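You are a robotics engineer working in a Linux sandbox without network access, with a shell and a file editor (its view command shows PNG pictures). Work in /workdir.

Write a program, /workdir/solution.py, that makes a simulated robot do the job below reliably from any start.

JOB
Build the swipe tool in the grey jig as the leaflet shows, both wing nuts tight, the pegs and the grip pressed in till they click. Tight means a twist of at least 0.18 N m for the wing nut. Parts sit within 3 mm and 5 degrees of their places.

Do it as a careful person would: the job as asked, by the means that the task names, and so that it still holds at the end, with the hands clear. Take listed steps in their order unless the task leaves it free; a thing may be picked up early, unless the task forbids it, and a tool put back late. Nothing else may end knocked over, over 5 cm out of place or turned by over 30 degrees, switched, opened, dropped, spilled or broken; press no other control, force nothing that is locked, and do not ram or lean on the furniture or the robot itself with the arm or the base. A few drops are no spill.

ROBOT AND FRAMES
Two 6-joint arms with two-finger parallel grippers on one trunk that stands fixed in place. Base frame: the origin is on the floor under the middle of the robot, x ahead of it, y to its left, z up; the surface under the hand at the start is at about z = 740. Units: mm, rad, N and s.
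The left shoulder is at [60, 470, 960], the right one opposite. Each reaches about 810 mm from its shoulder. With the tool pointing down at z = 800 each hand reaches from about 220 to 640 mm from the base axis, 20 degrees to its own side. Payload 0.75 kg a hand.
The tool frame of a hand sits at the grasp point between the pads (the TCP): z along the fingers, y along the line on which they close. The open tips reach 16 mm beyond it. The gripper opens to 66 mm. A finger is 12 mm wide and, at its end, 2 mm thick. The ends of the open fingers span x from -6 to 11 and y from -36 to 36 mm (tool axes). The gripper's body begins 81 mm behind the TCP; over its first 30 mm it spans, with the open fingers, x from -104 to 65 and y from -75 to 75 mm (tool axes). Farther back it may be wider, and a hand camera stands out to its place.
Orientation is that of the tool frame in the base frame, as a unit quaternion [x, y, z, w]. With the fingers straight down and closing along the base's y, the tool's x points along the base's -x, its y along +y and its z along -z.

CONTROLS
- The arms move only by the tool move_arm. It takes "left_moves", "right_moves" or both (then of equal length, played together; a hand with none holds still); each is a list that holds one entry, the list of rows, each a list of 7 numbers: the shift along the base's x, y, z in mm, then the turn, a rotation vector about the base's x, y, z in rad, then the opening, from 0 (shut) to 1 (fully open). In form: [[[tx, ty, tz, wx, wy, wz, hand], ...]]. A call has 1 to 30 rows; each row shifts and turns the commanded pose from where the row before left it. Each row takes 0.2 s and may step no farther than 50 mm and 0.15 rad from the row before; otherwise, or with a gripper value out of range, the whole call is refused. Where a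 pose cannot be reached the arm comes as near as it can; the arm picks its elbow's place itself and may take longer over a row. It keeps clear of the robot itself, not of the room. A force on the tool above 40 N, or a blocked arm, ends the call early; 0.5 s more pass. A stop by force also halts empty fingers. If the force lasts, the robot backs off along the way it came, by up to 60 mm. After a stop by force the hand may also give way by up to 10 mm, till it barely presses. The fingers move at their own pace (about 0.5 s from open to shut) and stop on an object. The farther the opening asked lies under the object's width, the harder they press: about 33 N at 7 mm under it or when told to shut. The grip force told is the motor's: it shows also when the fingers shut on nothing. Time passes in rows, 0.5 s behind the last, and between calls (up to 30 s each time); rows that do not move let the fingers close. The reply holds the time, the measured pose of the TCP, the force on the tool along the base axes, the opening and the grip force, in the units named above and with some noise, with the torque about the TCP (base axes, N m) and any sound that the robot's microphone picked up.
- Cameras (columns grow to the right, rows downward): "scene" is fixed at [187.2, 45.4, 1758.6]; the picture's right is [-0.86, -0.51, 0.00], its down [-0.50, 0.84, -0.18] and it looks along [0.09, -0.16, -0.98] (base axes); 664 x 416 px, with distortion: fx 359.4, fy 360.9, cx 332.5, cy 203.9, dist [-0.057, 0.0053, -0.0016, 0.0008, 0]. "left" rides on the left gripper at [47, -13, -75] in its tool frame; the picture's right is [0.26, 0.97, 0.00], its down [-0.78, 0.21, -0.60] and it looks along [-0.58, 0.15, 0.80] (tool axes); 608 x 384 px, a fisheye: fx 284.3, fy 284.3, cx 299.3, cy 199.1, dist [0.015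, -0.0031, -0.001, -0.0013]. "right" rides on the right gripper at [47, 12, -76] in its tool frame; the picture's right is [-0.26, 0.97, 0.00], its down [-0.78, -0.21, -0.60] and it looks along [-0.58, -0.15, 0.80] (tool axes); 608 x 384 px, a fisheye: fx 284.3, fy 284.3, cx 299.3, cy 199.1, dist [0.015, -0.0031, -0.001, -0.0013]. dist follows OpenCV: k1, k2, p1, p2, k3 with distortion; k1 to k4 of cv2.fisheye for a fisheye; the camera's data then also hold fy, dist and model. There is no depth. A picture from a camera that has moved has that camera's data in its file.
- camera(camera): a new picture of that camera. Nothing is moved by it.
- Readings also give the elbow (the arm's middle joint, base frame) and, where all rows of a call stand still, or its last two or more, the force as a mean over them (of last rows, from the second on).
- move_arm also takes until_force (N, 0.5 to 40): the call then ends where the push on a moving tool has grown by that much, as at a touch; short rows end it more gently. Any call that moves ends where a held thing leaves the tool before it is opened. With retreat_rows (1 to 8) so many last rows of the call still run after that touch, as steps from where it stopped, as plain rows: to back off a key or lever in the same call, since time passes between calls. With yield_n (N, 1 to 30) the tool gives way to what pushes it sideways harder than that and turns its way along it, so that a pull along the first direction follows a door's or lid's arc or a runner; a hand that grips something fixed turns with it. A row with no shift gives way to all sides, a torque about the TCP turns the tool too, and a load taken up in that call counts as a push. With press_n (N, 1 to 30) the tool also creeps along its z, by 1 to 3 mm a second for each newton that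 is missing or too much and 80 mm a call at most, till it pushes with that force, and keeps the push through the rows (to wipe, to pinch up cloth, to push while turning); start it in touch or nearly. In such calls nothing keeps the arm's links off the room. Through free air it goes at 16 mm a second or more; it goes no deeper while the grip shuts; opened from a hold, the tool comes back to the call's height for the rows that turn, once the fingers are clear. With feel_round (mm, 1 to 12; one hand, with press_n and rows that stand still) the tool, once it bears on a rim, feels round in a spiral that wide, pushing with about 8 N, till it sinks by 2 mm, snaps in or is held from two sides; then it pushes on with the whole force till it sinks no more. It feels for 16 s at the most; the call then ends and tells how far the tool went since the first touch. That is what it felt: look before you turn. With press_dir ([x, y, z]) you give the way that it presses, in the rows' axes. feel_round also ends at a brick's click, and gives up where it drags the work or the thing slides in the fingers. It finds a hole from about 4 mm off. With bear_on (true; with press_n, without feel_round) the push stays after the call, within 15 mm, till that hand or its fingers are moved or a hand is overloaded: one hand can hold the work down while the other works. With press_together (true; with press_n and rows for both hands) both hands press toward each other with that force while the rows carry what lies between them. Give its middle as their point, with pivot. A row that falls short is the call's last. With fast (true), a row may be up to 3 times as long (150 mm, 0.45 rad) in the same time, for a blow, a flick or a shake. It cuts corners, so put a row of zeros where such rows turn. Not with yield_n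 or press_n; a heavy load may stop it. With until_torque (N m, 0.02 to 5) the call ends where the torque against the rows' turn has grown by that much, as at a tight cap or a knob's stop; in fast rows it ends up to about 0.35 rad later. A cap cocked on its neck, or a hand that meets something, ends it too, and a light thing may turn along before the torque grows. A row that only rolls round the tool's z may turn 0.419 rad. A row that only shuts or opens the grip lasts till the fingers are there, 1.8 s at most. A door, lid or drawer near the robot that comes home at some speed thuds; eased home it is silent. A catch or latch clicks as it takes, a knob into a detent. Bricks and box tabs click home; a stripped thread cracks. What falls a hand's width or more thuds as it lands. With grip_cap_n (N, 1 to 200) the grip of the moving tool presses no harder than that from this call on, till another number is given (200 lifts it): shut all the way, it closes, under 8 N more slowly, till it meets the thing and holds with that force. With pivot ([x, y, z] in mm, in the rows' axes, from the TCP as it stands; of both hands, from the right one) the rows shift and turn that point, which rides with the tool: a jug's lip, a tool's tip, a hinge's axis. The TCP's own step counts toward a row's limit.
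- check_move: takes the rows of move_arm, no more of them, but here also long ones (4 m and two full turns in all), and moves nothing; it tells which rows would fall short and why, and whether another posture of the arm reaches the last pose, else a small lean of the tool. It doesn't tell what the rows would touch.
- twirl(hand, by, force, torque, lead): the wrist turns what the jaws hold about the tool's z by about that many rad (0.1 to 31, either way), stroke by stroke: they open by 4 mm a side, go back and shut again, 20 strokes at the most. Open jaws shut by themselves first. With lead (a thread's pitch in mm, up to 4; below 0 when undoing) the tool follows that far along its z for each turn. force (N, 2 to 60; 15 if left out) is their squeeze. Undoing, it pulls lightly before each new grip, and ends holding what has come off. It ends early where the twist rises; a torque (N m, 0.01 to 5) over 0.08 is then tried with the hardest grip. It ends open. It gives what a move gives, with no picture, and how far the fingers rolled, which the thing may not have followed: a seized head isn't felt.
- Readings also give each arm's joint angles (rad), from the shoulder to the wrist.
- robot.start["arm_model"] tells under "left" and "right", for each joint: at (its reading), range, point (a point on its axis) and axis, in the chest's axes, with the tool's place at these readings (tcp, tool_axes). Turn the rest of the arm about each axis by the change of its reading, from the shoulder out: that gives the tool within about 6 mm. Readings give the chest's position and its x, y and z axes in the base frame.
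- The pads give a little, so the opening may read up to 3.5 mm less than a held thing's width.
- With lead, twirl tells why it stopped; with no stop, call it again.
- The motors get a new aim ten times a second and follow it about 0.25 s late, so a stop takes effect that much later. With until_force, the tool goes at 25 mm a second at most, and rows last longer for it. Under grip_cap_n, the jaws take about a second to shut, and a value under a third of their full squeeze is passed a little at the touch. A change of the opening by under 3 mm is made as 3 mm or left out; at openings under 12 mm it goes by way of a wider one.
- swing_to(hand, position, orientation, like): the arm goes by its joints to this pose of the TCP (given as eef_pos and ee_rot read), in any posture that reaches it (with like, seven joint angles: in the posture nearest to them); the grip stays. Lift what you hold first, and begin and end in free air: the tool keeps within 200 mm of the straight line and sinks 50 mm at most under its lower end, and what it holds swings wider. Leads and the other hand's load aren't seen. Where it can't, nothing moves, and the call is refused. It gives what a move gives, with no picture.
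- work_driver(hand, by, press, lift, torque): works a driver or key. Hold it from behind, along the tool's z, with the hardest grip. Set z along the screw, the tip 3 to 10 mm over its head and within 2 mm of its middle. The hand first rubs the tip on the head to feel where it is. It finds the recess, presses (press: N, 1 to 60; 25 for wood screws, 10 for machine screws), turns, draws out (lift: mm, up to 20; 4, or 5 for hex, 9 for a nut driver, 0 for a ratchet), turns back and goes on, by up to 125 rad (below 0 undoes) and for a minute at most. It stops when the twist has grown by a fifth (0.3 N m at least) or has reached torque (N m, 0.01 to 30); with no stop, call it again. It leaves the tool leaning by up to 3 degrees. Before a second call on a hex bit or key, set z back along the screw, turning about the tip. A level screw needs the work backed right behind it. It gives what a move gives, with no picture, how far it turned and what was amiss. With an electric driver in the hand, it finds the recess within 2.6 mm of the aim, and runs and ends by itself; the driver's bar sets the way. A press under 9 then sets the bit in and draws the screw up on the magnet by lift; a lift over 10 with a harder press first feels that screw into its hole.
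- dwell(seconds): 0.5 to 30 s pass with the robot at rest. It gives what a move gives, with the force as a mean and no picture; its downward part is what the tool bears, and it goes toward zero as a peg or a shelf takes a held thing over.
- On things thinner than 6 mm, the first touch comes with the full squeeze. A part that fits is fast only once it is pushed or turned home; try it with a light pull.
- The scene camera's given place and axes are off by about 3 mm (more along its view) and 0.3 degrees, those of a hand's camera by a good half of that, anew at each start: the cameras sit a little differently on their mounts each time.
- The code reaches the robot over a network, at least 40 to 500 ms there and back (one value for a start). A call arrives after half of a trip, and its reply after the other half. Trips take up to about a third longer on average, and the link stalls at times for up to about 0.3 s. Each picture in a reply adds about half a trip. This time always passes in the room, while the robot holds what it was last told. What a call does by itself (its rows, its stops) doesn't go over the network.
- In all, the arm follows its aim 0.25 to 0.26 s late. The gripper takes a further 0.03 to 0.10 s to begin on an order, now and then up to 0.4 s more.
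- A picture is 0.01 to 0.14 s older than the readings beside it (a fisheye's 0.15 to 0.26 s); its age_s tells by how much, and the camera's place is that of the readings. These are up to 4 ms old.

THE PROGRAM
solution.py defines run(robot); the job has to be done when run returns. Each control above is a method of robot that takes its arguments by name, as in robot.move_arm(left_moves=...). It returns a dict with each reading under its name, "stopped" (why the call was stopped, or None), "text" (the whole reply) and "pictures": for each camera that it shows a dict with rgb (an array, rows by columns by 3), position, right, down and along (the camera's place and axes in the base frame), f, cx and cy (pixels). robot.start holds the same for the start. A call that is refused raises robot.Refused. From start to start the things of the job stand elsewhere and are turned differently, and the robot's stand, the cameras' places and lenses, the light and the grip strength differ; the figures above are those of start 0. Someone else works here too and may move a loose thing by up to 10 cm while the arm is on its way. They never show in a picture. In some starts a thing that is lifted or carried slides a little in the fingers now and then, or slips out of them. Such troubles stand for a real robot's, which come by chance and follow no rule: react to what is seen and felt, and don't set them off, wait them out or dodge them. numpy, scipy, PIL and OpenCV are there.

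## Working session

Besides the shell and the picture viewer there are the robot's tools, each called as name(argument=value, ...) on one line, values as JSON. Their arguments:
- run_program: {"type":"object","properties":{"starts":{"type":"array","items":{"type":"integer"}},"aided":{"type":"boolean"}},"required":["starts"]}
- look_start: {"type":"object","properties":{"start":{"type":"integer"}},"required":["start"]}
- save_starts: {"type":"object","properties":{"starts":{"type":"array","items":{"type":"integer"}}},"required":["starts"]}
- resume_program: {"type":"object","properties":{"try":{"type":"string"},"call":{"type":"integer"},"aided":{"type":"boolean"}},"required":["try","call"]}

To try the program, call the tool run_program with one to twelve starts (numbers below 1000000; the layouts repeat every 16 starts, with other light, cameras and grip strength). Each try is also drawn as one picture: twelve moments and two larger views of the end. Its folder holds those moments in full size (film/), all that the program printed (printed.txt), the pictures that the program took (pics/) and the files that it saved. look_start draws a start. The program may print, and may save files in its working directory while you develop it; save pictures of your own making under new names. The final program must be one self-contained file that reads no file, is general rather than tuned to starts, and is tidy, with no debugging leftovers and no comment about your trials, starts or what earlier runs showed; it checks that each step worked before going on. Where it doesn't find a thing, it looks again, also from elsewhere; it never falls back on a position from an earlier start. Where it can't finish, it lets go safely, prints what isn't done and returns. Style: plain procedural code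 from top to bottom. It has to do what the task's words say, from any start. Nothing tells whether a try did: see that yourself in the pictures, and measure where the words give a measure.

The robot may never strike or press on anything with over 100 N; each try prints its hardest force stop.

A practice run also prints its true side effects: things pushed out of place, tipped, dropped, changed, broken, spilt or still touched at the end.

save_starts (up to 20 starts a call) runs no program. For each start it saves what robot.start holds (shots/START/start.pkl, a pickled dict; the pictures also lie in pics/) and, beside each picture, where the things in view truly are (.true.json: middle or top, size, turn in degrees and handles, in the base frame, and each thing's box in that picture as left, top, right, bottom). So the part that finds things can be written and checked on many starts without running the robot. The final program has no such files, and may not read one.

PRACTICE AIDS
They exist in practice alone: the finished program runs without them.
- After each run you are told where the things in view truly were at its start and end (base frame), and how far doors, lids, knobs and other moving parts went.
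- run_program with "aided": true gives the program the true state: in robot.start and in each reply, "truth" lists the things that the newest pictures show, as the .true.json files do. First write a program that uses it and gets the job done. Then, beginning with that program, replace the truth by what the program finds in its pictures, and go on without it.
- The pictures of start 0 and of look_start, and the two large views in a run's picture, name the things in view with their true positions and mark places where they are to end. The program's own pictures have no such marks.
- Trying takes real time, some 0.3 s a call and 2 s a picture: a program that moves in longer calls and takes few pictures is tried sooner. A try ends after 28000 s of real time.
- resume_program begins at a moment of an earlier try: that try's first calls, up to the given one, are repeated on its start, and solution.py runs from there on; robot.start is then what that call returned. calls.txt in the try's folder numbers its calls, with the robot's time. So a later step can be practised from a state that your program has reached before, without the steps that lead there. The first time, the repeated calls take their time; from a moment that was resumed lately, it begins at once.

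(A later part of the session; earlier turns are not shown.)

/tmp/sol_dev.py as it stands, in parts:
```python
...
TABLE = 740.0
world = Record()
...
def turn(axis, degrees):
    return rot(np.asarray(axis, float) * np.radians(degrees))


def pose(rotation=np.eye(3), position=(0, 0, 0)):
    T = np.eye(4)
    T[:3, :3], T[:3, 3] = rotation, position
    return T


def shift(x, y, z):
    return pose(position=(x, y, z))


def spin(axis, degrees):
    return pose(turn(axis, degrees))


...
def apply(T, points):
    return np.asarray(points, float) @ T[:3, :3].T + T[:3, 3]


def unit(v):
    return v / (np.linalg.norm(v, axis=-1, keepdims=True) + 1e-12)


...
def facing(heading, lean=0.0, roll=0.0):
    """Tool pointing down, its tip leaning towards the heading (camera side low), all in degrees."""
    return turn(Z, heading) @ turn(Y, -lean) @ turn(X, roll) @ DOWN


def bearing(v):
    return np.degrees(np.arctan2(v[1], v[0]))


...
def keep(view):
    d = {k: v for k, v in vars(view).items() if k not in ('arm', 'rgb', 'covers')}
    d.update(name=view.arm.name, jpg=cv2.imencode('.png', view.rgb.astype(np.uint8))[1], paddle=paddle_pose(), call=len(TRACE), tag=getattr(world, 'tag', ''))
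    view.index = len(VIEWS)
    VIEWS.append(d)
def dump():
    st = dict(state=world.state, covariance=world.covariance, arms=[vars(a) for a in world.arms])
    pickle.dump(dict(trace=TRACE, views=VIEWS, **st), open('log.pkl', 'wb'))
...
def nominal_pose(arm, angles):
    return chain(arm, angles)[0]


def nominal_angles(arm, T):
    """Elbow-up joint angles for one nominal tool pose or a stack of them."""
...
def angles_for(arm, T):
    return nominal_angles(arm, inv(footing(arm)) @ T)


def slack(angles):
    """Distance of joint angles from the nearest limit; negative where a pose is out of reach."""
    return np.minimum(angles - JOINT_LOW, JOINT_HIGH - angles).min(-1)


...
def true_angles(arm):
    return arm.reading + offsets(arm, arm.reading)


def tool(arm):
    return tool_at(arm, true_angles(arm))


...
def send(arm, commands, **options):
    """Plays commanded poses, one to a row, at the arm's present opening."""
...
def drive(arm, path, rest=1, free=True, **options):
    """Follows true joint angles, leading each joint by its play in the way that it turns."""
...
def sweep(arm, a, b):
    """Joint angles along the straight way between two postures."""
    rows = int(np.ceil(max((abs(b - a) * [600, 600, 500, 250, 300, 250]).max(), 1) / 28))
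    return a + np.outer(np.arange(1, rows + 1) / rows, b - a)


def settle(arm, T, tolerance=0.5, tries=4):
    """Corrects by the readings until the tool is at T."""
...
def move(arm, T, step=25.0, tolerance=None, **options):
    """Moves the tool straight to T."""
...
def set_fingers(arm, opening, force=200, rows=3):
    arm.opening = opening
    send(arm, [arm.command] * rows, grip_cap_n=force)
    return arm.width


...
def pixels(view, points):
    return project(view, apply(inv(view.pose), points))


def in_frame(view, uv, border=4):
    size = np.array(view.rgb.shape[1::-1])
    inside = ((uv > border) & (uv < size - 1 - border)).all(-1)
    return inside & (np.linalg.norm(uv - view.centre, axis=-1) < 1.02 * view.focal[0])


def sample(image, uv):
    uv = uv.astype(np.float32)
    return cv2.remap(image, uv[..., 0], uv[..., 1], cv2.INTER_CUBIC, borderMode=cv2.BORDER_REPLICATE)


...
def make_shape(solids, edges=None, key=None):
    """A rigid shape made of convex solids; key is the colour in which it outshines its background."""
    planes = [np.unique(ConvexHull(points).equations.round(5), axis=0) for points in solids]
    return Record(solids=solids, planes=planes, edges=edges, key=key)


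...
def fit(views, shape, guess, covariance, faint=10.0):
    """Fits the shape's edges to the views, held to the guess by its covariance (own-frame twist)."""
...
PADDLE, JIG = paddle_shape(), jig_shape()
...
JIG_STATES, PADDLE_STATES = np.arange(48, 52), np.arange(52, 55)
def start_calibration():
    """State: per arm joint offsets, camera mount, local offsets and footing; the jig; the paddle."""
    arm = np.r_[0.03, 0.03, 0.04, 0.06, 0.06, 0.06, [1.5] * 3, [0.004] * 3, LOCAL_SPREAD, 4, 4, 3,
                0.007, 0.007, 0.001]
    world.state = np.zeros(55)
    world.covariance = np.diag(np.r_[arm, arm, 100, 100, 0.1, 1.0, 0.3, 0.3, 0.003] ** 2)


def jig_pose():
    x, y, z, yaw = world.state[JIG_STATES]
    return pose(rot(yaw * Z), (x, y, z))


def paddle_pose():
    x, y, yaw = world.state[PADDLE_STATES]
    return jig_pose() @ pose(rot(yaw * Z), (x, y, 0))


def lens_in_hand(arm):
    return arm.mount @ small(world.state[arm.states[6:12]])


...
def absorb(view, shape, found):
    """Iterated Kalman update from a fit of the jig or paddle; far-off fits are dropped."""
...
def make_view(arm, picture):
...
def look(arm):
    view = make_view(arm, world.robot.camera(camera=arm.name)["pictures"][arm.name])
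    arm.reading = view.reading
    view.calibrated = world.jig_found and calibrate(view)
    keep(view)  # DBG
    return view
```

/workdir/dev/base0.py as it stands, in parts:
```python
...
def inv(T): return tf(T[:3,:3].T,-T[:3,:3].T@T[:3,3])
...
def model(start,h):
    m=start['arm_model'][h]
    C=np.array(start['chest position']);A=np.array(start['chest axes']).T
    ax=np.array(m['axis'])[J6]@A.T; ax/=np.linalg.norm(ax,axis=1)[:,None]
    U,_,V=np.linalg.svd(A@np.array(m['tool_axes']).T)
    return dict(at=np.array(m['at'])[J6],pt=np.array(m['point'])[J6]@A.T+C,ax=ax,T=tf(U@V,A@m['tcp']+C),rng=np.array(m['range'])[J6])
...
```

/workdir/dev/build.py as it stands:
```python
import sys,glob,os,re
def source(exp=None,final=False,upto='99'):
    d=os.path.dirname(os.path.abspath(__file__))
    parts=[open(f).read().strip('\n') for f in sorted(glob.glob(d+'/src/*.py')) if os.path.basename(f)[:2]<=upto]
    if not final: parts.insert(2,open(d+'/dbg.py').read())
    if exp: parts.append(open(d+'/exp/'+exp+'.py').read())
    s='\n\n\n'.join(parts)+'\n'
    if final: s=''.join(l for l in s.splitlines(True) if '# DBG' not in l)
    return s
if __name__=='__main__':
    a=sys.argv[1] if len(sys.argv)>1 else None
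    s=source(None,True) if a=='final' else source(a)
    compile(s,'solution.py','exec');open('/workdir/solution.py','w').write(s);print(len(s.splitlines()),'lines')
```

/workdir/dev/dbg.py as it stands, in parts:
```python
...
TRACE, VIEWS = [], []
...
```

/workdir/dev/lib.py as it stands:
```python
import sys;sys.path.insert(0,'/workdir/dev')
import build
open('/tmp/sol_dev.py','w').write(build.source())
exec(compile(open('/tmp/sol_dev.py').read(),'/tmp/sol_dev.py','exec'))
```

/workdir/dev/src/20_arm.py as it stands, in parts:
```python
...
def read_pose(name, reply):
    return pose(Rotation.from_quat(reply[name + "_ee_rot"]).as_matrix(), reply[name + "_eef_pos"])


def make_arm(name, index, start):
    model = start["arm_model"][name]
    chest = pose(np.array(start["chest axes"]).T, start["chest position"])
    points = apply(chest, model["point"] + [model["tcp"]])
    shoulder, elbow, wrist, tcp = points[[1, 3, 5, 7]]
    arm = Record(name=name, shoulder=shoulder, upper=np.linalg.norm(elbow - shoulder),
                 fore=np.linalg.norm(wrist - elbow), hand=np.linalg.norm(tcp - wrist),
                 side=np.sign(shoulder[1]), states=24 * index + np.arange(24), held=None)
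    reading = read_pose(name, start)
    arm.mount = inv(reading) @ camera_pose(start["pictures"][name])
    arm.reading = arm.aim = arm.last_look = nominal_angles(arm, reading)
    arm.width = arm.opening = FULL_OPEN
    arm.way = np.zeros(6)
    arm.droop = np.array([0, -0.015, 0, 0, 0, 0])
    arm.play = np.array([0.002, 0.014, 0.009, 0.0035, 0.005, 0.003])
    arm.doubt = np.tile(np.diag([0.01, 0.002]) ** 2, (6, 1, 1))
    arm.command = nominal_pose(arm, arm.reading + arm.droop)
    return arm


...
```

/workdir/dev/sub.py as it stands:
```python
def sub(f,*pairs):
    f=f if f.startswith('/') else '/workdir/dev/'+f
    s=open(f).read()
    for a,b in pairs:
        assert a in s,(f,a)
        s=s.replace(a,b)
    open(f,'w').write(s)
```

```bash
cd /workdir/dev && python3 - <<'E'
from sub import sub
sub('src/20_arm.py',
('''    model = start["arm_model"][name]
    chest = pose(np.array(start["chest axes"]).T, start["chest position"])
    points = apply(chest, model["point"] + [model["tcp"]])
    shoulder, elbow, wrist, tcp = points[[1, 3, 5, 7]]
''','''    model = start["arm_model"][name]
    chest = pose(np.array(start["chest axes"]).T, start["chest position"])
    shoulder, elbow, wrist, tcp = apply(chest, model["point"] + [model["tcp"]])[[1, 3, 5, 7]]
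'''),
('''    reading = read_pose(name, start)
''','''    reading = pose(Rotation.from_matrix(chest[:3, :3] @ np.transpose(model["tool_axes"])).as_matrix(), tcp)
'''))
E
cat > src/45_find.py <<'E'
# ---------------------------------------------------------------- finding the jig

def plan_view(view, height, low, high, scale):
    """The view as seen from above on a level plane: colours, and where they are valid."""
    x, y = np.meshgrid(np.arange(low[0], high[0], scale), np.arange(low[1], high[1], scale))
    points = np.stack([x, y, 0 * x + height], -1)
    uv = pixels(view, points)
    free = sample(free_pixels(view).astype(np.float32), uv) > 0.5
    return sample(view.rgb, uv), in_frame(view, uv) & free


def free_pixels(view):
    """Mask of the pixels that the hand's own fingers leave free."""
    mask = np.ones(view.rgb.shape[:2], np.uint8)
    for shape, T, _ in finger_covers(view):
        for solid in shape.solids:
            dense = np.vstack([solid + (np.roll(solid, k, 0) - solid) * s
                               for k in range(1, len(solid)) for s in (0, 0.25, 0.5)])
            cv2.fillConvexPoly(mask, cv2.convexHull(pixels(view, apply(T, dense)).round().astype(np.int32)), 0)
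    return cv2.erode(mask, np.ones((7, 7), np.uint8)) > 0


def balanced(colours, valid):
    """Colours relative to the white of the table top."""
    level = colours[valid].sum(1)
    return colours / np.median(colours[valid][level > np.percentile(level, 70)], 0)


def stencil(solids, yaw, half, scale):
    image = np.zeros((2 * half + 1,) * 2, np.float32)
    for solid in solids:
        corners = (solid @ turn(Z, yaw).T)[:, :2] / scale + half
        cv2.fillConvexPoly(image, cv2.convexHull(corners.round().astype(np.int32)), 1)
    return image


def spot_jig(view):
    """Looks for the wooden T on its grey plate anywhere in a view, and calibrates on it."""
    low, scale = np.array([150, -500]), 4
    colours, valid = plan_view(view, TABLE + 18, low, (850, 500), scale)
    if valid.sum() < 500:
        return False
    r, g, b = np.moveaxis(balanced(colours, valid), -1, 0)
    warmth = (r - b) / (r + b + 0.05)
    wood = np.clip((warmth - 0.1) / 0.1, 0, 1) * valid
    grey = np.clip((0.8 - g) / 0.1, 0, 1) * np.clip((g - 0.2) / 0.1, 0, 1) * (valid - wood)
    guesses = []
    for yaw in range(0, 360, 6):
        paddle, plate = stencil(PADDLE.solids[:2], yaw, 52, scale), stencil(JIG.solids[:1], yaw, 52, scale)
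        plate = (plate - paddle).clip(0)
        merit = cv2.filter2D((wood - grey).astype(np.float32), -1, paddle / paddle.sum() - plate / plate.sum(),
                             borderType=cv2.BORDER_CONSTANT)
        guesses.append((merit.max(), yaw, *(low + scale * np.array(cv2.minMaxLoc(merit)[3]))))
    view.covers = finger_covers(view)
    fits = [fit([view], PADDLE, pose(turn(Z, yaw), (x, y, TABLE + 20)), np.diag([12] * 3 + [0.08] * 3) ** 2, 20)
            for _, yaw, x, y in sorted(guesses)[-3:]]
    fits = [fit([view], PADDLE, found.pose, np.diag([2] * 3 + [0.02] * 3) ** 2, 20) for found in fits]
    found = max(fits, key=lambda found: found.count * found.share)
    view.log.append((sorted(guesses)[-1], found.count, found.share))  # DBG
    if found.count < 90 or found.share < 0.75:
        return False
    if not world.jig_found:
        world.state[JIG_STATES] = *found.pose[:2, 3], TABLE + 20, np.radians(bearing(found.pose[:, 0]))
    used = absorb(view, PADDLE, found)
    world.jig_found |= used
    return used
E
cat > src/37_hand.py <<'E'
FINGER = make_shape([np.array([(-6, 0, 16), (11, 0, 16), (-6, 4, 16), (11, 4, 16), (-25, 0, -60), (25, 0, -60),
                               (-25, 42, -60), (25, 42, -60), (-15, 29, -20), (18, 29, -20.)])])


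def finger_covers(view):
    return [(FINGER, view.tool @ spin(Z, k) @ shift(0, view.width / 2, 0), 3) for k in (0, 180)]


def covers(view):
    return finger_covers(view) + [(PADDLE, paddle_pose(), 1)]
E
cat > /tmp/c.py <<'E'
exec(open('/workdir/dev/lib.py').read())
for s in range(16):
    st=pickle.load(open(f'/workdir/shots/{s}/start.pkl','rb'))
    tr=[x for x in json.load(open(f'/workdir/shots/{s}/pics/000_scene.true.json'))['things'] if x['name']=='swipe paddle'][0]['centre']
    for i,n in enumerate(('left','right')):
        start_calibration();world.arms=[make_arm(n,i,st) for i,n in enumerate(('left','right'))];world.jig_found=False
        v=make_view(world.arms[i],st['pictures'][n]);t=time.time()
        ok=spot_jig(v);print(s,n,ok,np.array(v.log[0][0]),v.log[0][1],round(v.log[0][2],2),(world.state[JIG_STATES]-[tr[0]+67.5,tr[1],760,0])*ok,round(time.time()-t,2))
E
python3 /tmp/c.py
```

```text
0 left True [  1.03   6.   470.   -52.  ] 107 1.0 [12.93  0.91  0.    0.07] 0.22
0 right True [  1.32   0.   430.   -56.  ] 157 1.0 [ -1.89 -12.78   0.     0.02] 0.22
1 left True [  1.34   0.   490.    64.  ] 148 1.0 [-12.71  -7.85  -0.     0.01] 0.22
1 right False [   0.82  312.    350.   -128.  ] 26 0.1 [-0. -0. -0.  0.] 0.24
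2 left False [  0.62 348.   410.   400.  ] 5 0.02 [-0.  0. -0.  0.] 0.22
2 right False [   0.76  258.    598.   -284.  ] 61 0.23 [-0.  0. -0.  0.] 0.23
3 left True [  1.03   0.   498.   -44.  ] 104 1.0 [ 1.42 -9.07 -0.    0.01] 0.21
3 right True [  1.21   6.   494.   -36.  ] 130 1.0 [-26.87  13.04  -0.     0.07] 0.22
4 left False [  0.56 222.   326.   428.  ] 3 0.02 [-0.  0. -0.  0.] 0.23
4 right False [  0.84   0.   526.   -52.  ] 78 1.0 [-0.  0. -0.  0.] 0.2
5 left True [   1.1    6.   482.  -128. ] 96 1.0 [-10.36   7.77  -0.     0.03] 0.21
5 right True [   1.    6.  494. -128.] 126 1.0 [ 2.9  10.94  0.    0.01] 0.22
6 left True [  1.12   0.   502.    64.  ] 111 1.0 [-12.3  -10.65  -0.    -0.  ] 0.22
6 right False [  0.87   6.   490.    80.  ] 82 1.0 [-0. -0. -0.  0.] 0.21
7 left False [  0.72 354.   522.   -36.  ] 51 1.0 [-0.  0. -0.  0.] 0.22
7 right True [  1.11   6.   458.    -8.  ] 153 1.0 [ 9.26 -9.38  0.   -0.01] 0.23
8 left True [  1.07   6.   510.   -56.  ] 121 1.0 [9.11 0.24 0.   0.04] 0.23
8 right True [  1.01   6.   478.   -76.  ] 118 1.0 [-8.53  6.53 -0.    0.03] 0.23
9 left True [  1.04 354.   486.   -40.  ] 102 1.0 [-2.2  -6.94 -0.   -0.01] 0.22
9 right True [  0.87   0.   478.   -32.  ] 185 1.0 [0.88 1.49 0.   0.03] 0.24
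10 left False [  0.68   6.   506.    40.  ] 55 0.35 [-0. -0. -0.  0.] 0.22
10 right False [   0.85  318.    462.   -184.  ] 30 0.12 [-0. -0. -0.  0.] 0.25
11 left True [  0.95   6.   518.    40.  ] 100 1.0 [17.7  25.13  0.    0.08] 0.22
11 right False [   0.76  318.    462.   -196.  ] 17 0.07 [-0. -0. -0.  0.] 0.25
12 left False [  0.69  90.   258.   360.  ] 50 0.2 [-0. -0. -0.  0.] 0.24
12 right False [   0.75  318.    438.   -176.  ] 22 0.08 [-0. -0. -0.  0.] 0.26
13 left False [  0.83   0.   530.    28.  ] 66 1.0 [-0. -0. -0.  0.] 0.21
13 right False [   0.68  318.    470.   -208.  ] 23 0.09 [-0. -0. -0.  0.] 0.26
14 left False [   0.76    6.    474.   -124.  ] 58 1.0 [-0.  0. -0.  0.] 0.21
14 right True [   1.21    6.    478.   -140.  ] 201 1.0 [-4.85  9.42  0.    0.05] 0.24
15 left True [  1.08   0.   482.   -12.  ] 136 1.0 [-2.2  -3.29  0.   -0.01] 0.23
15 right True [  0.97   0.   510.   -12.  ] 109 1.0 [-10.8    7.35  -0.    -0.01] 0.23
```

```bash
cd /workdir/dev && cat > src/50_move.py <<'E'
# ---------------------------------------------------------------- getting about

def gaze(arm, point, R, distance):
    """Tool pose of orientation R whose camera has the point in the free part of its picture."""
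    lens = lens_in_hand(arm)
    return pose(R, point - R @ apply(lens, distance * unit(np.array([0, -0.3, 1]))))


def travel(arm, T, tolerance=None):
    arm.aim = arm.reading
    drive(arm, sweep(arm, true_angles(arm), angles_for(arm, T)), rest=2)
    if tolerance:
        settle(arm, T, tolerance)


def park(arm):
    travel(arm, pose(facing(0), (330, arm.side * 450, 980)))


def outward(arm, point):
    return bearing(point - arm.shoulder)
E
cat > exp/common.py <<'E'
def begin(robot):
    world.robot, world.jig_found = robot, False
    start_calibration()
    world.arms = [make_arm(n, i, robot.start) for i, n in enumerate(('left', 'right'))]
    return world.arms
def truth(name, r=None):
    r = r or getattr(world, 'reply', None) or world.robot.start
    return [t for t in r.get('truth', []) if t['name'] == name]
def calibrate_arm(arm):
    centre = np.array([430., 0, 760])
    for k, (yaw, lean, roll, d) in enumerate([(0, 15, 0, 290), (25, 15, 0, 230), (-40, 25, 0, 200), (-90, 10, 20, 180), (-150, -30, 0, 180), (150, -25, -10, 170), (80, 10, -25, 170), (10, 45, 0, 160), (0, 0, 0, 150), (-20, 25, 25, 150)]):
        if world.jig_found: centre = apply(jig_pose(), (-45, 0, 0))
        T = gaze(arm, centre, facing(outward(arm, centre) + yaw, lean, roll), d)
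        while slack(angles_for(arm, T)) < 0:
            T[:2, 3] += 10 * unit(arm.shoulder - T[:3, 3])[:2]
            if T[0, 3] < 200: break
        else:
            travel(arm, T)
            if k < 2:
                f, world.jig_found = world.jig_found, False
                v = look(arm); world.jig_found = f; spot_jig(v); VIEWS.pop(); keep(v)
            else: v = look(arm)
            print(arm.name, k, [np.round(np.hstack(l), 2).tolist() for l in v.log], gap(T, tool(arm))[:3])
E
cat > exp/e5.py <<'E'
def run(robot):
    try: main(robot)
    finally: dump()
def main(robot):
    L, R = begin(robot)
    rng = np.random.default_rng(1)
    park(L); calibrate_arm(R)
    def fingers(arm):
        travel(arm, pose(facing(outward(arm, np.array([330, 0, 0]))), (330, arm.side * 150 if arm is R else 380, 810)))
        world.tag = 'finger'
        for o in (66, 50, 33, 16, 0):
            set_fingers(arm, o, rows=5); look(arm); print('width', o, arm.width)
        world.tag = ''
    fingers(R)
    P = paddle_pose()
    for lean in (0, 40):
        T0 = pose(facing(outward(R, P[:3, 3]), lean), apply(P, (-60, -60, 45)))
        travel(R, T0, .4)
        for k in range(14):
            d = rng.normal(size=3) * rng.choice([.5, 1.5, 5]); T = shift(*d) @ T0; before = np.linalg.norm(gap(T, tool(R))[:3])
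            move(R, T); e1 = gap(T, tool(R)); n = len(TRACE); settle(R, T, .4); e2 = gap(T, tool(R))
            print('small', round(before, 1), e1 * [1, 1, 1, 1e3, 1e3, 1e3], len(TRACE) - n, e2 * [1, 1, 1, 1e3, 1e3, 1e3])
        print(R.droop * 1e3, R.play * 1e3)
    T0 = pose(facing(outward(R, P[:3, 3]), 0), apply(P, (-80, -60, 20)))
    travel(R, shift(0, 0, 20) @ T0); move(R, T0, tolerance=.5)
    def show(tag):
        r = world.reply; print(tag, (inv(P) @ tool(R))[:3, 3], 'lag', (nominal_angles(R, R.command) - R.reading) * 1e3, r['right_wrist_force'], r.get('right_mean force'), r['right_torque'], r['stopped'])
    for k in range(1, 22):
        z = 2 * k if k < 8 else 14 + 5 * (k - 7) if k < 15 else 49 - 7 * (k - 14)
        drive(R, [angles_for(R, shift(0, 0, -z) @ T0)], rest=3, free=False); show(f'press {z}')
    move(R, T0, tolerance=.5); show('up')
    c = R.command.copy()
    res = move(R, shift(0, 0, -40) @ T0, until_force=5); show('stop'); print(res.text)
    send(R, [R.command] * 5); show('still')
    move(R, T0); show('up'); print(gap(T0, tool(R))); settle(R, T0); show('up'); print(R.droop * 1e3, R.play * 1e3)
    move(R, shift(0, 0, 60) @ T0); set_fingers(R, 66); park(R)
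    calibrate_arm(L); fingers(L); set_fingers(L, 66); park(L)
    c = np.array([370, -60, 880.]); set_fingers(R, 30)
    travel(R, pose(facing(0), c))
    travel(L, shift(0, 60, 60) @ gaze(L, c + (0, 0, 40), facing(-80, 62), 230))
    world.tag = 'other'
    for d, up, yaws in ((230, 40, (-90, -45, 0, 45, 90, 135, 180)), (165, 5, (180, 135, 90, 45, 0, -45, -90))):
        move(L, gaze(L, c + (0, 0, up), facing(-80, 62), d))
        for yaw in yaws:
            travel(R, pose(facing(yaw + 10), c), .5); send(R, [R.command] * 3); look(L); VIEWS[-1]['other'] = tool(R); VIEWS[-1]['other_width'] = R.width
E
python3 - <<'E'
from sub import sub
sub('build.py',("if exp: parts.append(","if exp: parts.append(open(d+'/exp/common.py').read());parts.append("))
E
python3 build.py e5
```

```text
798 lines
```

run_program(starts=[0], aided=true)

```text
start 0: the program crashed; ended at 145 s after 100 calls; force stops 0; side effects: none; picture: runs/005_start0/film.png
truly, at the start (base frame, mm): swipe sheet middle [378.0, 221.0, 761.0], turned 2.0 degrees; rubber strip middle [380.0, 161.0, 761.0], turned 2.0 degrees; clamp bar middle [383.0, 108.0, 763.0], turned 2.0 degrees; wing nut middle [328.0, -292.0, 761.0], turned -179.0 degrees; wing nut middle [277.0, -307.0, 747.0], turned -32.0 degrees; guide peg middle [307.0, -197.0, 751.0], turned -95.0 degrees; guide peg middle [429.0, -197.0, 751.0], turned -105.0 degrees; teal grip middle [343.0, -410.0, 751.0], turned 0.0 degrees; parts block middle [390.0, -290.0, 750.0], turned -90.0 degrees; swipe paddle middle [378.0, -75.0, 768.0], turned -90.0 degrees; strip rest middle [380.0, 171.0, 750.0], turned -88.0 degrees; leaflet middle [719.0, -195.0, 873.0], turned -90.0 degrees
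truly, at the end (base frame, mm): swipe sheet middle [378.0, 221.0, 761.0], turned 2.0 degrees; rubber strip middle [380.0, 161.0, 761.0], turned 2.0 degrees; clamp bar middle [383.0, 108.0, 763.0], turned 2.0 degrees; wing nut middle [328.0, -292.0, 761.0], turned -179.0 degrees; wing nut middle [277.0, -307.0, 747.0], turned -32.0 degrees; guide peg middle [307.0, -197.0, 751.0], turned -95.0 degrees; guide peg middle [429.0, -197.0, 751.0], turned -105.0 degrees; teal grip middle [343.0, -410.0, 751.0], turned 0.0 degrees; swipe paddle middle [378.0, -75.0, 768.0], turned -90.0 degrees; parts block middle [390.0, -290.0, 750.0], turned -90.0 degrees; strip rest middle [380.0, 171.0, 750.0], turned -88.0 degrees; leaflet middle [719.0, -195.0, 873.0], turned -90.0 degrees
.57 -2.2  -0.24]
right 3 [[249.0, 1.0, 1.4], [71.0, 0.9, 0.1]] [-3.16  1.33 -2.34]
right 4 [[151.0, 1.0, 2.6], [82.0, 0.95, 3.4]] [1.56 1.1  1.56]
right 5 [[262.0, 1.0, 2.1], [81.0, 1.0, 1.1]] [3.7  0.83 0.42]
right 6 [[162.0, 1.0, 1.1], [70.0, 1.0, 0.3]] [-0.06  0.21 -0.73]
right 7 [[214.0, 0.84, 0.8], [34.0, 1.0, 1.1]] [ 0.85  0.38 -0.33]
right 8 [[226.0, 1.0, 0.5], [65.0, 0.96, 0.6]] [ 6.13 -0.52  2.79]
right 9 [[177.0, 0.99, 0.3], [53.0, 0.88, 0.3]] [ 2.5  -1.24 -0.8 ]
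width 66 66.0
width 50 50.0
width 33 33.0
width 16 16.0
width 0 0.0
small 3.8 [ 0.18  1.6   1.62  8.03 -1.5   1.82] 4 [ 0.37 -0.37 -0.44 -3.57 -4.57  1.9 ]
small 6.2 [-0.32  1.23 -0.05  5.66  3.4  -1.29] 4 [ 0.89 -0.76  1.2  -5.47 -1.59  2.79]
small 5.5 [ 0.73  0.35  1.67  4.48 -3.42  1.67] 4 [-0.22  0.13 -0.41 -1.45  0.32 -0.96]
small 6.0 [-0.35  0.22  0.15  0.24  0.3  -1.84] 1 [-0.06  0.01 -0.05  0.08  0.49  4.48]
small 5.8 [ 0.69  0.1   0.79 -2.08  0.18  0.71] 3 [-0.03 -0.18 -0.31 -2.06  0.35  4.67]
small 1.6 [-0.46 -0.56 -0.46 -1.84  0.06 -3.55] 1 [-0.15 -0.17 -0.17 -1.88 -0.   -3.67]
small 8.3 [ 1.61  0.5   0.55  0.92  4.65 -4.56] 4 [-0.18 -0.28  0.32  0.   -2.42 -2.15]
small 13.1 [ 0.03  0.8  -0.29 -4.69  3.57  1.13] 4 [ 0.39 -0.15  0.74 -2.23 -1.81  1.37]
small 11.9 [-0.82  0.21  0.48  1.09 -0.71 -1.04] 4 [ 0.86  0.56  0.86  2.77  0.1  -3.11]
small 3.6 [-0.22  0.29 -0.29 -1.93  0.58  3.14] 4 [-0.24  0.02 -0.98 -0.88 -1.29 -2.92]
small 6.0 [-0.25 -0.15 -0.49 -0.91  2.47 -1.99] 1 [ 0.06 -0.32 -0.15 -1.93 -0.13  0.63]
small 2.2 [-0.39  0.62 -1.34 -2.62  1.83  0.85] 4 [ 0.63  0.36  0.15  4.22 -3.69  1.1 ]
small 3.8 [ 0.03 -1.02 -0.33 -1.    2.36  2.26] 1 [-0.14  0.19 -0.24 -0.97  2.21  2.16]
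small 4.3 [-0.59 -0.05  0.29 -3.46  3.58 -1.86] 4 [ 0.35 -0.11 -0.11  0.82 -0.82  1.1 ]
[ -0.79 -22.32   1.56   0.56  -4.7   -5.72] [ 2.41 14.99  8.59  1.57  4.7   3.74]
Traceback (most recent call last):
  File "solution.py", line 754, in run
    try: main(robot)
         ~~~~^^^^^^^
  File "solution.py", line 773, in main
    move(R, T); e1 = gap(T, tool(R)); n = len(TRACE); settle(R, T, .4); e2 = gap(T, tool(R))
    ~~~~^^^^^^
  File "solution.py", line 314, in move
    raise Failed(f"the {arm.name} arm cannot reach that far")
<run_path>.Failed: the right arm cannot reach that far
```

```bash
cd /workdir && head -5 runs/005_start0/printed.txt && cat > /tmp/c.py <<'E'
exec(open('/workdir/dev/lib.py').read())
np.set_printoptions(precision=1)
D=pickle.load(open('/workdir/runs/005_start0/log.pkl','rb'));arm=Record(**D['arms'][1])
T=[t for t in D['trace'] if t['arm']=='right'];prev=None
for i,t in enumerate(T):
    u=nominal_angles(arm,t['command']);q=t['reading']
    if prev is not None and i>=17 and i<52:
        print(i,len(t['rows']),'want',(t['aim']-prev[1])*1e3,'du',(u-prev[0])*1e3,'dq',(q-prev[1])*1e3,'lag',(u-q)*1e3)
    prev=(u,q)
print(T[20]['reply']['text'])
E
python3 /tmp/c.py
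```

```text
right 0 [[1.12, 0.0, 438.0, -72.0, 212.0, 1.0], [212.0, 1.0, 1.2]] [-6.9   5.44  8.25]
right 1 [[1.33, 0.0, 454.0, -84.0, 255.0, 1.0], [255.0, 1.0, 1.3]] [-1.67  0.59 -0.49]
right 2 [[171.0, 1.0, 5.8], [60.0, 0.87, 1.5]] [ 2.57 -2.2  -0.24]
right 3 [[249.0, 1.0, 1.4], [71.0, 0.9, 0.1]] [-3.16  1.33 -2.34]
right 4 [[151.0, 1.0, 2.6], [82.0, 0.95, 3.4]] [1.56 1.1  1.56]
17 6 want [ -92.9  136.3 -209.9    3.6   84.2  179.4] du [ -94.7  157.2 -214.5   23.6   84.9  179.7] dq [ -93.3  135.2 -203.9   20.9   77.4  177.9] lag [  1.1  -5.3 -10.7   0.6   4.4   2.7]
18 2 want [  0.4   1.1  -6.1 -17.3   6.9   1.5] du [  3.3   1.   -5.5 -21.2   6.3   1.3] dq [ -0.1   1.8  -5.2 -12.5   5.1  -0.8] lag [  4.5  -6.  -11.1  -8.    5.5   4.9]
19 2 want [ 0.5 -0.7 -0.9 -4.7  1.8  2.3] du [  0.4 -25.3  -0.5  -4.3   1.1   1.4] dq [ 2.1 -0.5 -9.5 -9.6 12.7  1.2] lag [  2.9 -30.8  -2.1  -2.7  -6.2   5. ]
20 2 want [ -1.7  -0.2   8.6   4.9 -11.    1. ] du [ -3.8  -0.2  21.4   9.5 -13.4   0.6] dq [ -0.6   0.3  15.6   2.2 -18.6   4.1] lag [ -0.3 -31.3   3.7   4.6  -1.    1.5]
21 2 want [-1.  -0.6 -6.9  2.7  7.6 -3. ] du [ -0.7  -0.4 -16.8   2.    8.4 -21.6] dq [  0.3   0.  -10.2   7.2  10.7 -22.8] lag [ -1.3 -31.7  -2.8  -0.6  -3.2   2.6]
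22 2 want [  2.3   7.7 -18.9  -4.6  10.8  23.6] du [  6.5  33.3 -19.9  -9.6  12.4  24.7] dq [  2.2  10.9 -18.5 -10.2  13.8  28.3] lag [ 2.9 -9.4 -4.2  0.1 -4.6 -1. ]
23 2 want [ 0.1 -3.3 -0.4  5.6 -3.  -4.8] du [  0.1 -26.3  -0.3   8.4  -3.6  -4.4] dq [ 0.6 -0.8 -1.5  2.8 -2.9  0.9] lag [  2.5 -34.9  -2.9   5.7  -5.4  -6.3]
24 2 want [-0.5 -2.4  1.1  2.8 -0.1 -5.6] du [-3.7 -1.6  8.9  1.8 -0.1 -3.9] dq [ 0.  -1.9  3.5  0.7 -6.1 -0.6] lag [ -1.3 -34.6   2.5   6.8   0.6  -9.6]
25 2 want [-0.5 -0.6 -2.4  2.1  6.  -5. ] du [-0.3 -0.3 -8.7  1.1  4.2 -2.6] dq [ -1.9  -0.6  -2.    9.1   6.8 -17.4] lag [  0.3 -34.2  -4.3  -1.3  -1.9   5.3]
26 2 want [ 1.4  0.1 -0.4 -7.  -0.8 12.4] du [ 4.4  0.  -0.2 -8.5 -2.4 10.9] dq [ 0.  -0.3 -1.4 -0.2  1.4  9.2] lag [  4.6 -33.9  -3.1  -9.7  -5.7   7. ]
27 2 want [ -5.6  10.4  -0.4  -6.8 -10.8  -3.8] du [-10.2  35.1  -0.9  -4.6  -9.9 -10.3] dq [ -5.2   9.4   1.3 -14.6 -10.   -0.4] lag [-0.4 -8.3 -5.3  0.3 -5.6 -2.9]
28 2 want [-0.4  1.  -1.7  7.8 -0.8 -3.4] du [-0.2  0.8 -0.9 10.2 -0.5 -2.1] dq [-0.8  1.6 -1.6  4.6 -1.3 -3.4] lag [ 0.2 -9.1 -4.6  6.  -4.7 -1.6]
29 2 want [ 0.4 -0.6 -0.1  3.2  0.5 -0. ] du [  4.3 -25.5  -0.    2.    3.1  -0. ] dq [ 0.7 -0.2 -8.2  4.9  8.8  3. ] lag [  3.7 -34.5   3.6   3.1 -10.4  -4.7]
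30 2 want [-0.3 -0.4  8.1 -1.7 -8.3 -3.1] du [-4.3 -0.3 10.2 -7.4 -6.2 -1.5] dq [-0.8 -0.9  3.4 -6.8 -6.6 -3.6] lag [  0.2 -33.8  10.4   2.5 -10.   -2.6]
31 2 want [ 0.5  0.5  4.7  5.1 -1.7  0.6] du [ 4.3 25.4  3.5  7.8 -1.   7.2] dq [ 0.8  1.   8.7 11.3 -8.8  0.2] lag [ 3.7 -9.4  5.2 -1.  -2.2  4.4]
32 2 want [  1.3 -12.2   1.5  -6.2  13.4   2.1] du [  1.7 -37.2   3.1  -6.5  11.7   2. ] dq [ 2.3 -8.2  0.6 -7.2 15.8  5.3] lag [  3.1 -38.4   7.8  -0.3  -6.3   1.2]
33 2 want [-0.9 -4.1  0.9  1.  -2.4 -3.1] du [-4.8 -2.9  0.5  3.1 -3.2 -8.1] dq [-0.4 -4.  -0.9  0.4  0.5 -0.5] lag [ -1.2 -37.3   9.2   2.4 -10.   -6.5]
34 2 want [-0.5 -0.1  1.8  0.6 -2.9 -2.7] du [-0.4 -0.   0.8  0.3 -1.6 -1.7] dq [-0.5 -2.   3.4  1.5 -3.9 -1.5] lag [ -1.1 -35.4   6.7   1.2  -7.7  -6.7]
35 2 want [-0.   1.9 -1.5 -0.9  1.  -1.2] du [-0.  27.1 -8.5 -2.9  3.3 -0.6] dq [ -1.9  -0.6   1.2   1.6  -2.6 -13.6] lag [ 0.7 -7.7 -3.  -3.3 -1.8  6.4]
36 2 want [ 1.8  2.5 -2.7 -2.5  3.6 12.5] du [ 4.9  1.8 -1.9 -1.5  2.2 11.7] dq [ 0.9  1.2 -2.  -1.5  2.9 10.1] lag [ 4.7 -7.1 -2.9 -3.3 -2.5  8.1]
37 2 want [ -7.3  -5.3  20.8  -0.9 -14.3  -6. ] du [-11.9 -33.8  30.5  -0.4 -18.8 -13.2] dq [ -8.   -4.7  20.4  -1.4 -14.4  -8.3] lag [  0.8 -36.2   7.2  -2.4  -6.9   3.2]
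38 2 want [ 0.7 -0.5  0.4  0.5  0.2  2.3] du [ 4.5 -0.4  0.3  3.8  0.1  7.1] dq [ 0.8 -0.7  0.5 -0.  -0.1  7.1] lag [  4.5 -35.8   6.9   1.4  -6.7   3.2]
39 2 want [12.2  0.3 -4.1  0.5  4.   7.5] du [ 12.3  28.3 -13.5   0.3   7.9   9.3] dq [12.5 -0.6  0.8  2.2 -1.6  7.5] lag [ 4.3 -6.9 -7.4 -0.4  2.8  5. ]
40 2 want [-0.3  0.9 -4.9 -1.7  5.6 -0. ] du [-4.2  0.6 -3.3 -4.2  3.8 -0. ] dq [  0.1   5.9 -10.2  -1.5  13.3  -1. ] lag [ -0.  -12.2  -0.5  -3.1  -6.7   6. ]
41 2 want [-0.4 -4.9  5.3 -0.2 -7.7  1. ] du [ -0.3 -30.2  13.1  -0.1  -8.8   0.5] dq [ -0.4  -6.9   7.6  -1.8 -11.    6.6] lag [  0.  -35.5   5.   -1.5  -4.6  -0. ]
42 2 want [-0.1  1.9 -2.3  1.6  3.2 -5.6] du [ -0.   27.9 -10.6   3.9   5.2  -6.2] dq [-0.4  0.8 -1.4  3.1  1.8 -2. ] lag [ 0.4 -8.5 -4.1 -0.7 -1.2 -4.2]
43 2 want [-1.  -2.1  5.5 -1.5 -1.6 -4.9] du [ -1.3 -29.5  15.2  -3.3  -5.8  -3.7] dq [-1.4 -1.8  2.9  0.1 -0.7 -9.7] lag [  0.5 -36.3   8.2  -4.   -6.2   1.7]
44 2 want [ 0.4 -0.4  2.6 -1.5 -0.9  4.8] du [ 4.3 -0.2  1.5 -0.8 -0.5  6.1] dq [-0.2 -0.8  2.7  0.1 -1.9 -0.4] lag [  4.9 -35.7   7.   -5.   -4.8   8.2]
45 2 want [ 11.3   3.9 -27.   -1.8  24.3  16.1] du [ 11.1  30.6 -37.1  -0.9  27.3  13.8] dq [ 14.6  -0.7 -16.2  -6.4  15.4  17.5] lag [  1.4  -4.4 -14.    0.6   7.1   4.6]
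46 2 want [ -3.4   4.6 -10.8   4.7   8.8  -1.3] du [-5.6  3.2 -7.3  5.1  6.  -6. ] dq [ -4.4   5.8 -12.7   4.4  11.8   0.1] lag [ 0.1 -7.1 -8.6  1.3  1.2 -1.5]
47 2 want [ 1.  -1.2  1.9  0.2 -3.  -1.5] du [  3.7 -28.9  14.5   0.2  -7.6  -1. ] dq [ 0.4  2.5 -3.4  2.2  0.2 -0.7] lag [  3.5 -38.5   9.3  -0.7  -6.6  -1.7]
48 2 want [ 0.6 -3.7  5.3 -2.  -3.1 -0.7] du [ 0.3 -2.5  3.4 -2.9 -2.  -0.4] dq [-0.  -0.5  0.5  0.   0.1 -4.5] lag [  3.8 -40.5  12.2  -3.7  -8.7   2.4]
49 2 want [ 0.6 -3.2  4.8 -2.  -3.3  3.8] du [ 0.3 -1.6  2.3 -1.2 -1.6  6.9] dq [-0.  -0.8  1.5  0.  -0.7 -0.1] lag [  4.1 -41.3  13.   -4.9  -9.6   9.4]
50 2 want [  1.8 -18.9  62.9  -1.7 -45.7   4.5] du [  1.4 -17.5  60.9  -0.6 -44.2   3. ] dq [  0.2 -24.1  71.5  -0.6 -55.    3.5] lag [  5.3 -34.6   2.4  -4.9   1.1   8.9]
51 2 want [ 1.6  5.2 -8.6 -1.1  9.2  1.1] du [  1.2  34.2 -22.4  -0.8  13.8   0.8] dq [  3.7   6.2 -10.1  -4.6  11.3   8.8] lag [ 2.7 -6.6 -9.8 -1.   3.6  1. ]
time_s: 71.9
left_eef_pos: [326.0, 449.8, 982.2]
left_ee_rot: [-0.001, 1.0, -0.004, 0.004]
left_wrist_force: [0.3, -0.2, -0.2]
left_torque: [0.03, 0.03, 0.02]
left_width: 66.0
left_grip_force: 0.1
left_joint angles: [0.07, -0.272, 0.0, 2.124, 0.009, 1.283, 0.068]
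left_elbow: [36.9, 472.1, 1264.9]
right_eef_pos: [383.2, -137.1, 806.7]
right_ee_rot: [-0.377, 0.926, 0.031, -0.008]
right_wrist_force: [8.4, 9.4, -2.9]
right_torque: [-0.25, 0.25, 0.02]
right_width: 0.0
right_grip_force: 25.7
right_joint angles: [0.773, 0.586, 0.0, 1.592, 0.077, 0.958, -0.044]
right_elbow: [214.1, -318.9, 1177.1]
right joints allow a turn about the tool's z of: [2.967, -2.967]
chest position: [0.1, 0.0, 959.9]
chest axes: [[1.0, 0.0, 0.0], [0.0, 1.0, 0.0], [0.0, 0.0, 1.0]]
```

```bash
cd /workdir/dev && python3 - <<'E'
s=open('exp/e5.py').read()
a=s.index("    for lean in (0, 40):");b=s.index("    T0 = pose(facing(outward(R, P[:3, 3]), 0), apply(P, (-80")
s=s[:a]+'''    T0 = pose(facing(outward(R, P[:3, 3]), 30), apply(P, (0, 36, 50)))
    travel(R, T0, 1.5)
    def U(): return nominal_angles(R, R.command)
    def go(us): send(R, [nominal_pose(R, u) for u in us])
    base = R.reading + R.droop; go([base] * 3)
    for j, amp in ((0, .008), (2, .015), (4, .025), (3, .025)):
        e = np.eye(6)[j]
        for n in (1, 2, 5):
            lags, others = [], []
            for k in range(7):
                q0 = R.reading; u = base + e * rng.uniform(-.003, .003); far = u - e * (amp + 2 * R.play[j])
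                go([far, far] + [u - e * amp * (1 - (i + 1) / n) for i in range(n)] + [u])
                lags.append((u - R.reading)[j]); others.append(np.abs(R.reading - q0) * (1 - e))
            print('joint', j, 'rows', n, np.array(lags) * 1e3, 'others', np.max(others[1:], 0) * 1e3)
        base[j] = R.reading[j] + R.droop[j]; go([base] * 3)
    e = np.eye(6)[1]
    for k in range(3):
        for d in (.012, .016, .02, .024, .03, -.02):
            q0 = R.reading; u = base + e * d; go([(U() + u) / 2, u, u]); print('j2', d, (R.reading - q0) * 1e3)
    R.aim = R.reading; R.way[:] = 0
'''+s[b:]
open('exp/e5.py','w').write(s)
E
python3 build.py e5
```

```text
810 lines
```

run_program(starts=[0], aided=true)

```text
start 0: the program ran to its end; ended at 504 s after 315 calls; force stops 7, the hardest at 62 N; side effects: none; picture: runs/006_start0/film.png
truly, at the start (base frame, mm): swipe sheet middle [378.0, 221.0, 761.0], turned 2.0 degrees; rubber strip middle [380.0, 161.0, 761.0], turned 2.0 degrees; clamp bar middle [383.0, 108.0, 763.0], turned 2.0 degrees; wing nut middle [328.0, -292.0, 761.0], turned -179.0 degrees; wing nut middle [277.0, -307.0, 747.0], turned -32.0 degrees; guide peg middle [307.0, -197.0, 751.0], turned -95.0 degrees; guide peg middle [429.0, -197.0, 751.0], turned -105.0 degrees; teal grip middle [343.0, -410.0, 751.0], turned 0.0 degrees; parts block middle [390.0, -290.0, 750.0], turned -90.0 degrees; swipe paddle middle [378.0, -75.0, 768.0], turned -90.0 degrees; strip rest middle [380.0, 171.0, 750.0], turned -88.0 degrees; leaflet middle [719.0, -195.0, 873.0], turned -90.0 degrees
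truly, at the end (base frame, mm): swipe sheet middle [378.0, 221.0, 761.0], turned 2.0 degrees; rubber strip middle [380.0, 161.0, 761.0], turned 2.0 degrees; clamp bar middle [383.0, 108.0, 763.0], turned 2.0 degrees; wing nut middle [328.0, -292.0, 761.0], turned -179.0 degrees; wing nut middle [277.0, -307.0, 747.0], turned -32.0 degrees; guide peg middle [307.0, -197.0, 751.0], turned -95.0 degrees; guide peg middle [429.0, -197.0, 751.0], turned -105.0 degrees; teal grip middle [343.0, -410.0, 751.0], turned 0.0 degrees; swipe paddle middle [378.0, -75.0, 768.0], turned -90.0 degrees; strip rest middle [380.0, 171.0, 750.0], turned -88.0 degrees; parts block middle [390.0, -290.0, 750.0], turned -90.0 degrees; leaflet middle [719.0, -195.0, 873.0], turned -90.0 degrees
one [-0.28, 0.2, 0.05] None
stop [-79.04 -58.69   6.18] lag [ -1.87 -24.61  -7.53   4.38   5.72  -2.38] [-1.1, -1.3, -1.3] None [0.13, -0.28, 0.04] stopped in row 2 (right hand): the force on the tool changed by as much as was asked; the commanded pose now lies on the row's line, as far along as the tool got
time_s: 289.6
left_eef_pos: [326.0, 449.6, 982.4]
left_ee_rot: [0.001, 1.0, -0.002, 0.005]
left_wrist_force: [-0.6, 0.4, -0.2]
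left_torque: [0.01, 0.0, 0.01]
left_width: 66.0
left_grip_force: 0.1
left_joint angles: [0.075, -0.274, 0.0, 2.122, 0.003, 1.283, 0.07]
left_elbow: [36.0, 472.0, 1265.1]
right_eef_pos: [365.4, -135.3, 770.7]
right_ee_rot: [-0.375, 0.926, 0.032, -0.004]
right_wrist_force: [-1.1, -1.3, -1.3]
right_torque: [0.13, -0.28, 0.04]
right_width: 0.0
right_grip_force: 0.4
right_joint angles: [0.805, 0.627, 0.0, 1.667, 0.084, 0.833, -0.023]
right_elbow: [215.0, -309.0, 1168.1]
right joints allow a turn about the tool's z of: [2.967, -2.967]
chest position: [-0.1, -0.0, 959.9]
chest axes: [[1.0, 0.0, 0.0], [0.0, 1.0, 0.0], [0.0, 0.0, 1.0]]
stops so far: 7, the hardest at 62 N
stopped in row 2 (right hand): the force on the tool changed by as much as was asked; the commanded pose now lies on the row's line, as far along as the tool got
still [-79.04 -58.69   6.18] lag [ -1.87 -24.61  -7.53   4.38   5.72  -2.38] [-1.0, -1.4, -1.1] [-1.23, -1.09, -1.01] [0.15, -0.26, 0.03] None
up [-80.92 -61.76  18.  ] lag [ -1.45 -40.97 -14.28   7.75   8.99  -4.85] [1.4, 1.2, -8.3] None [0.27, -0.2, -0.06] None
[ 0.94  1.75  2.    0.01 -0.    0.  ]
up [-79.86 -59.23  20.31] lag [ -4.62 -13.72  -2.76   4.68  -1.43  -0.9 ] [1.2, 2.2, 2.8] None [-0.3, 0.18, 0.04] None
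[ -3.21 -27.29  -8.14   6.6    1.58  -4.71] [ 1.18 13.35  5.12  1.25  4.09  2.64]
left 0 [[1.5, 6.0, 446.0, -64.0, 255.0, 1.0], [255.0, 1.0, 2.3]] [ 3.32  3.47 10.  ]
left 1 [[1.38, 0.0, 446.0, -80.0, 239.0, 1.0], [239.0, 1.0, 1.7]] [-1.54  1.36  0.69]
left 2 [[246.0, 1.0, 0.9], [68.0, 0.94, 0.4]] [ 2.68 -0.11  1.25]
left 3 [[200.0, 1.0, 1.2], [85.0, 0.94, 2.9]] [-0.98 -0.5  -1.24]
left 4 [[250.0, 1.0, 0.9], [83.0, 0.97, 3.8]] [ 2.17 -1.12 11.34]
left 5 [[157.0, 1.0, 0.2], [73.0, 0.95, 0.6]] [1.4  0.05 0.44]
left 6 [[225.0, 1.0, 1.7], [62.0, 0.93, 2.5]] [-0.24 -1.71  0.32]
left 7 [[170.0, 0.8, 1.0]] [ 1.25  2.06 -3.8 ]
left 8 [[171.0, 1.0, 1.3], [72.0, 0.95, 0.1]] [-0.87 -1.73  0.27]
left 9 [[236.0, 1.0, 1.0]] [ 0.41 -0.37  5.76]
width 66 66.0
width 50 50.0
width 33 33.0
width 16 16.0
width 0 0.0
```

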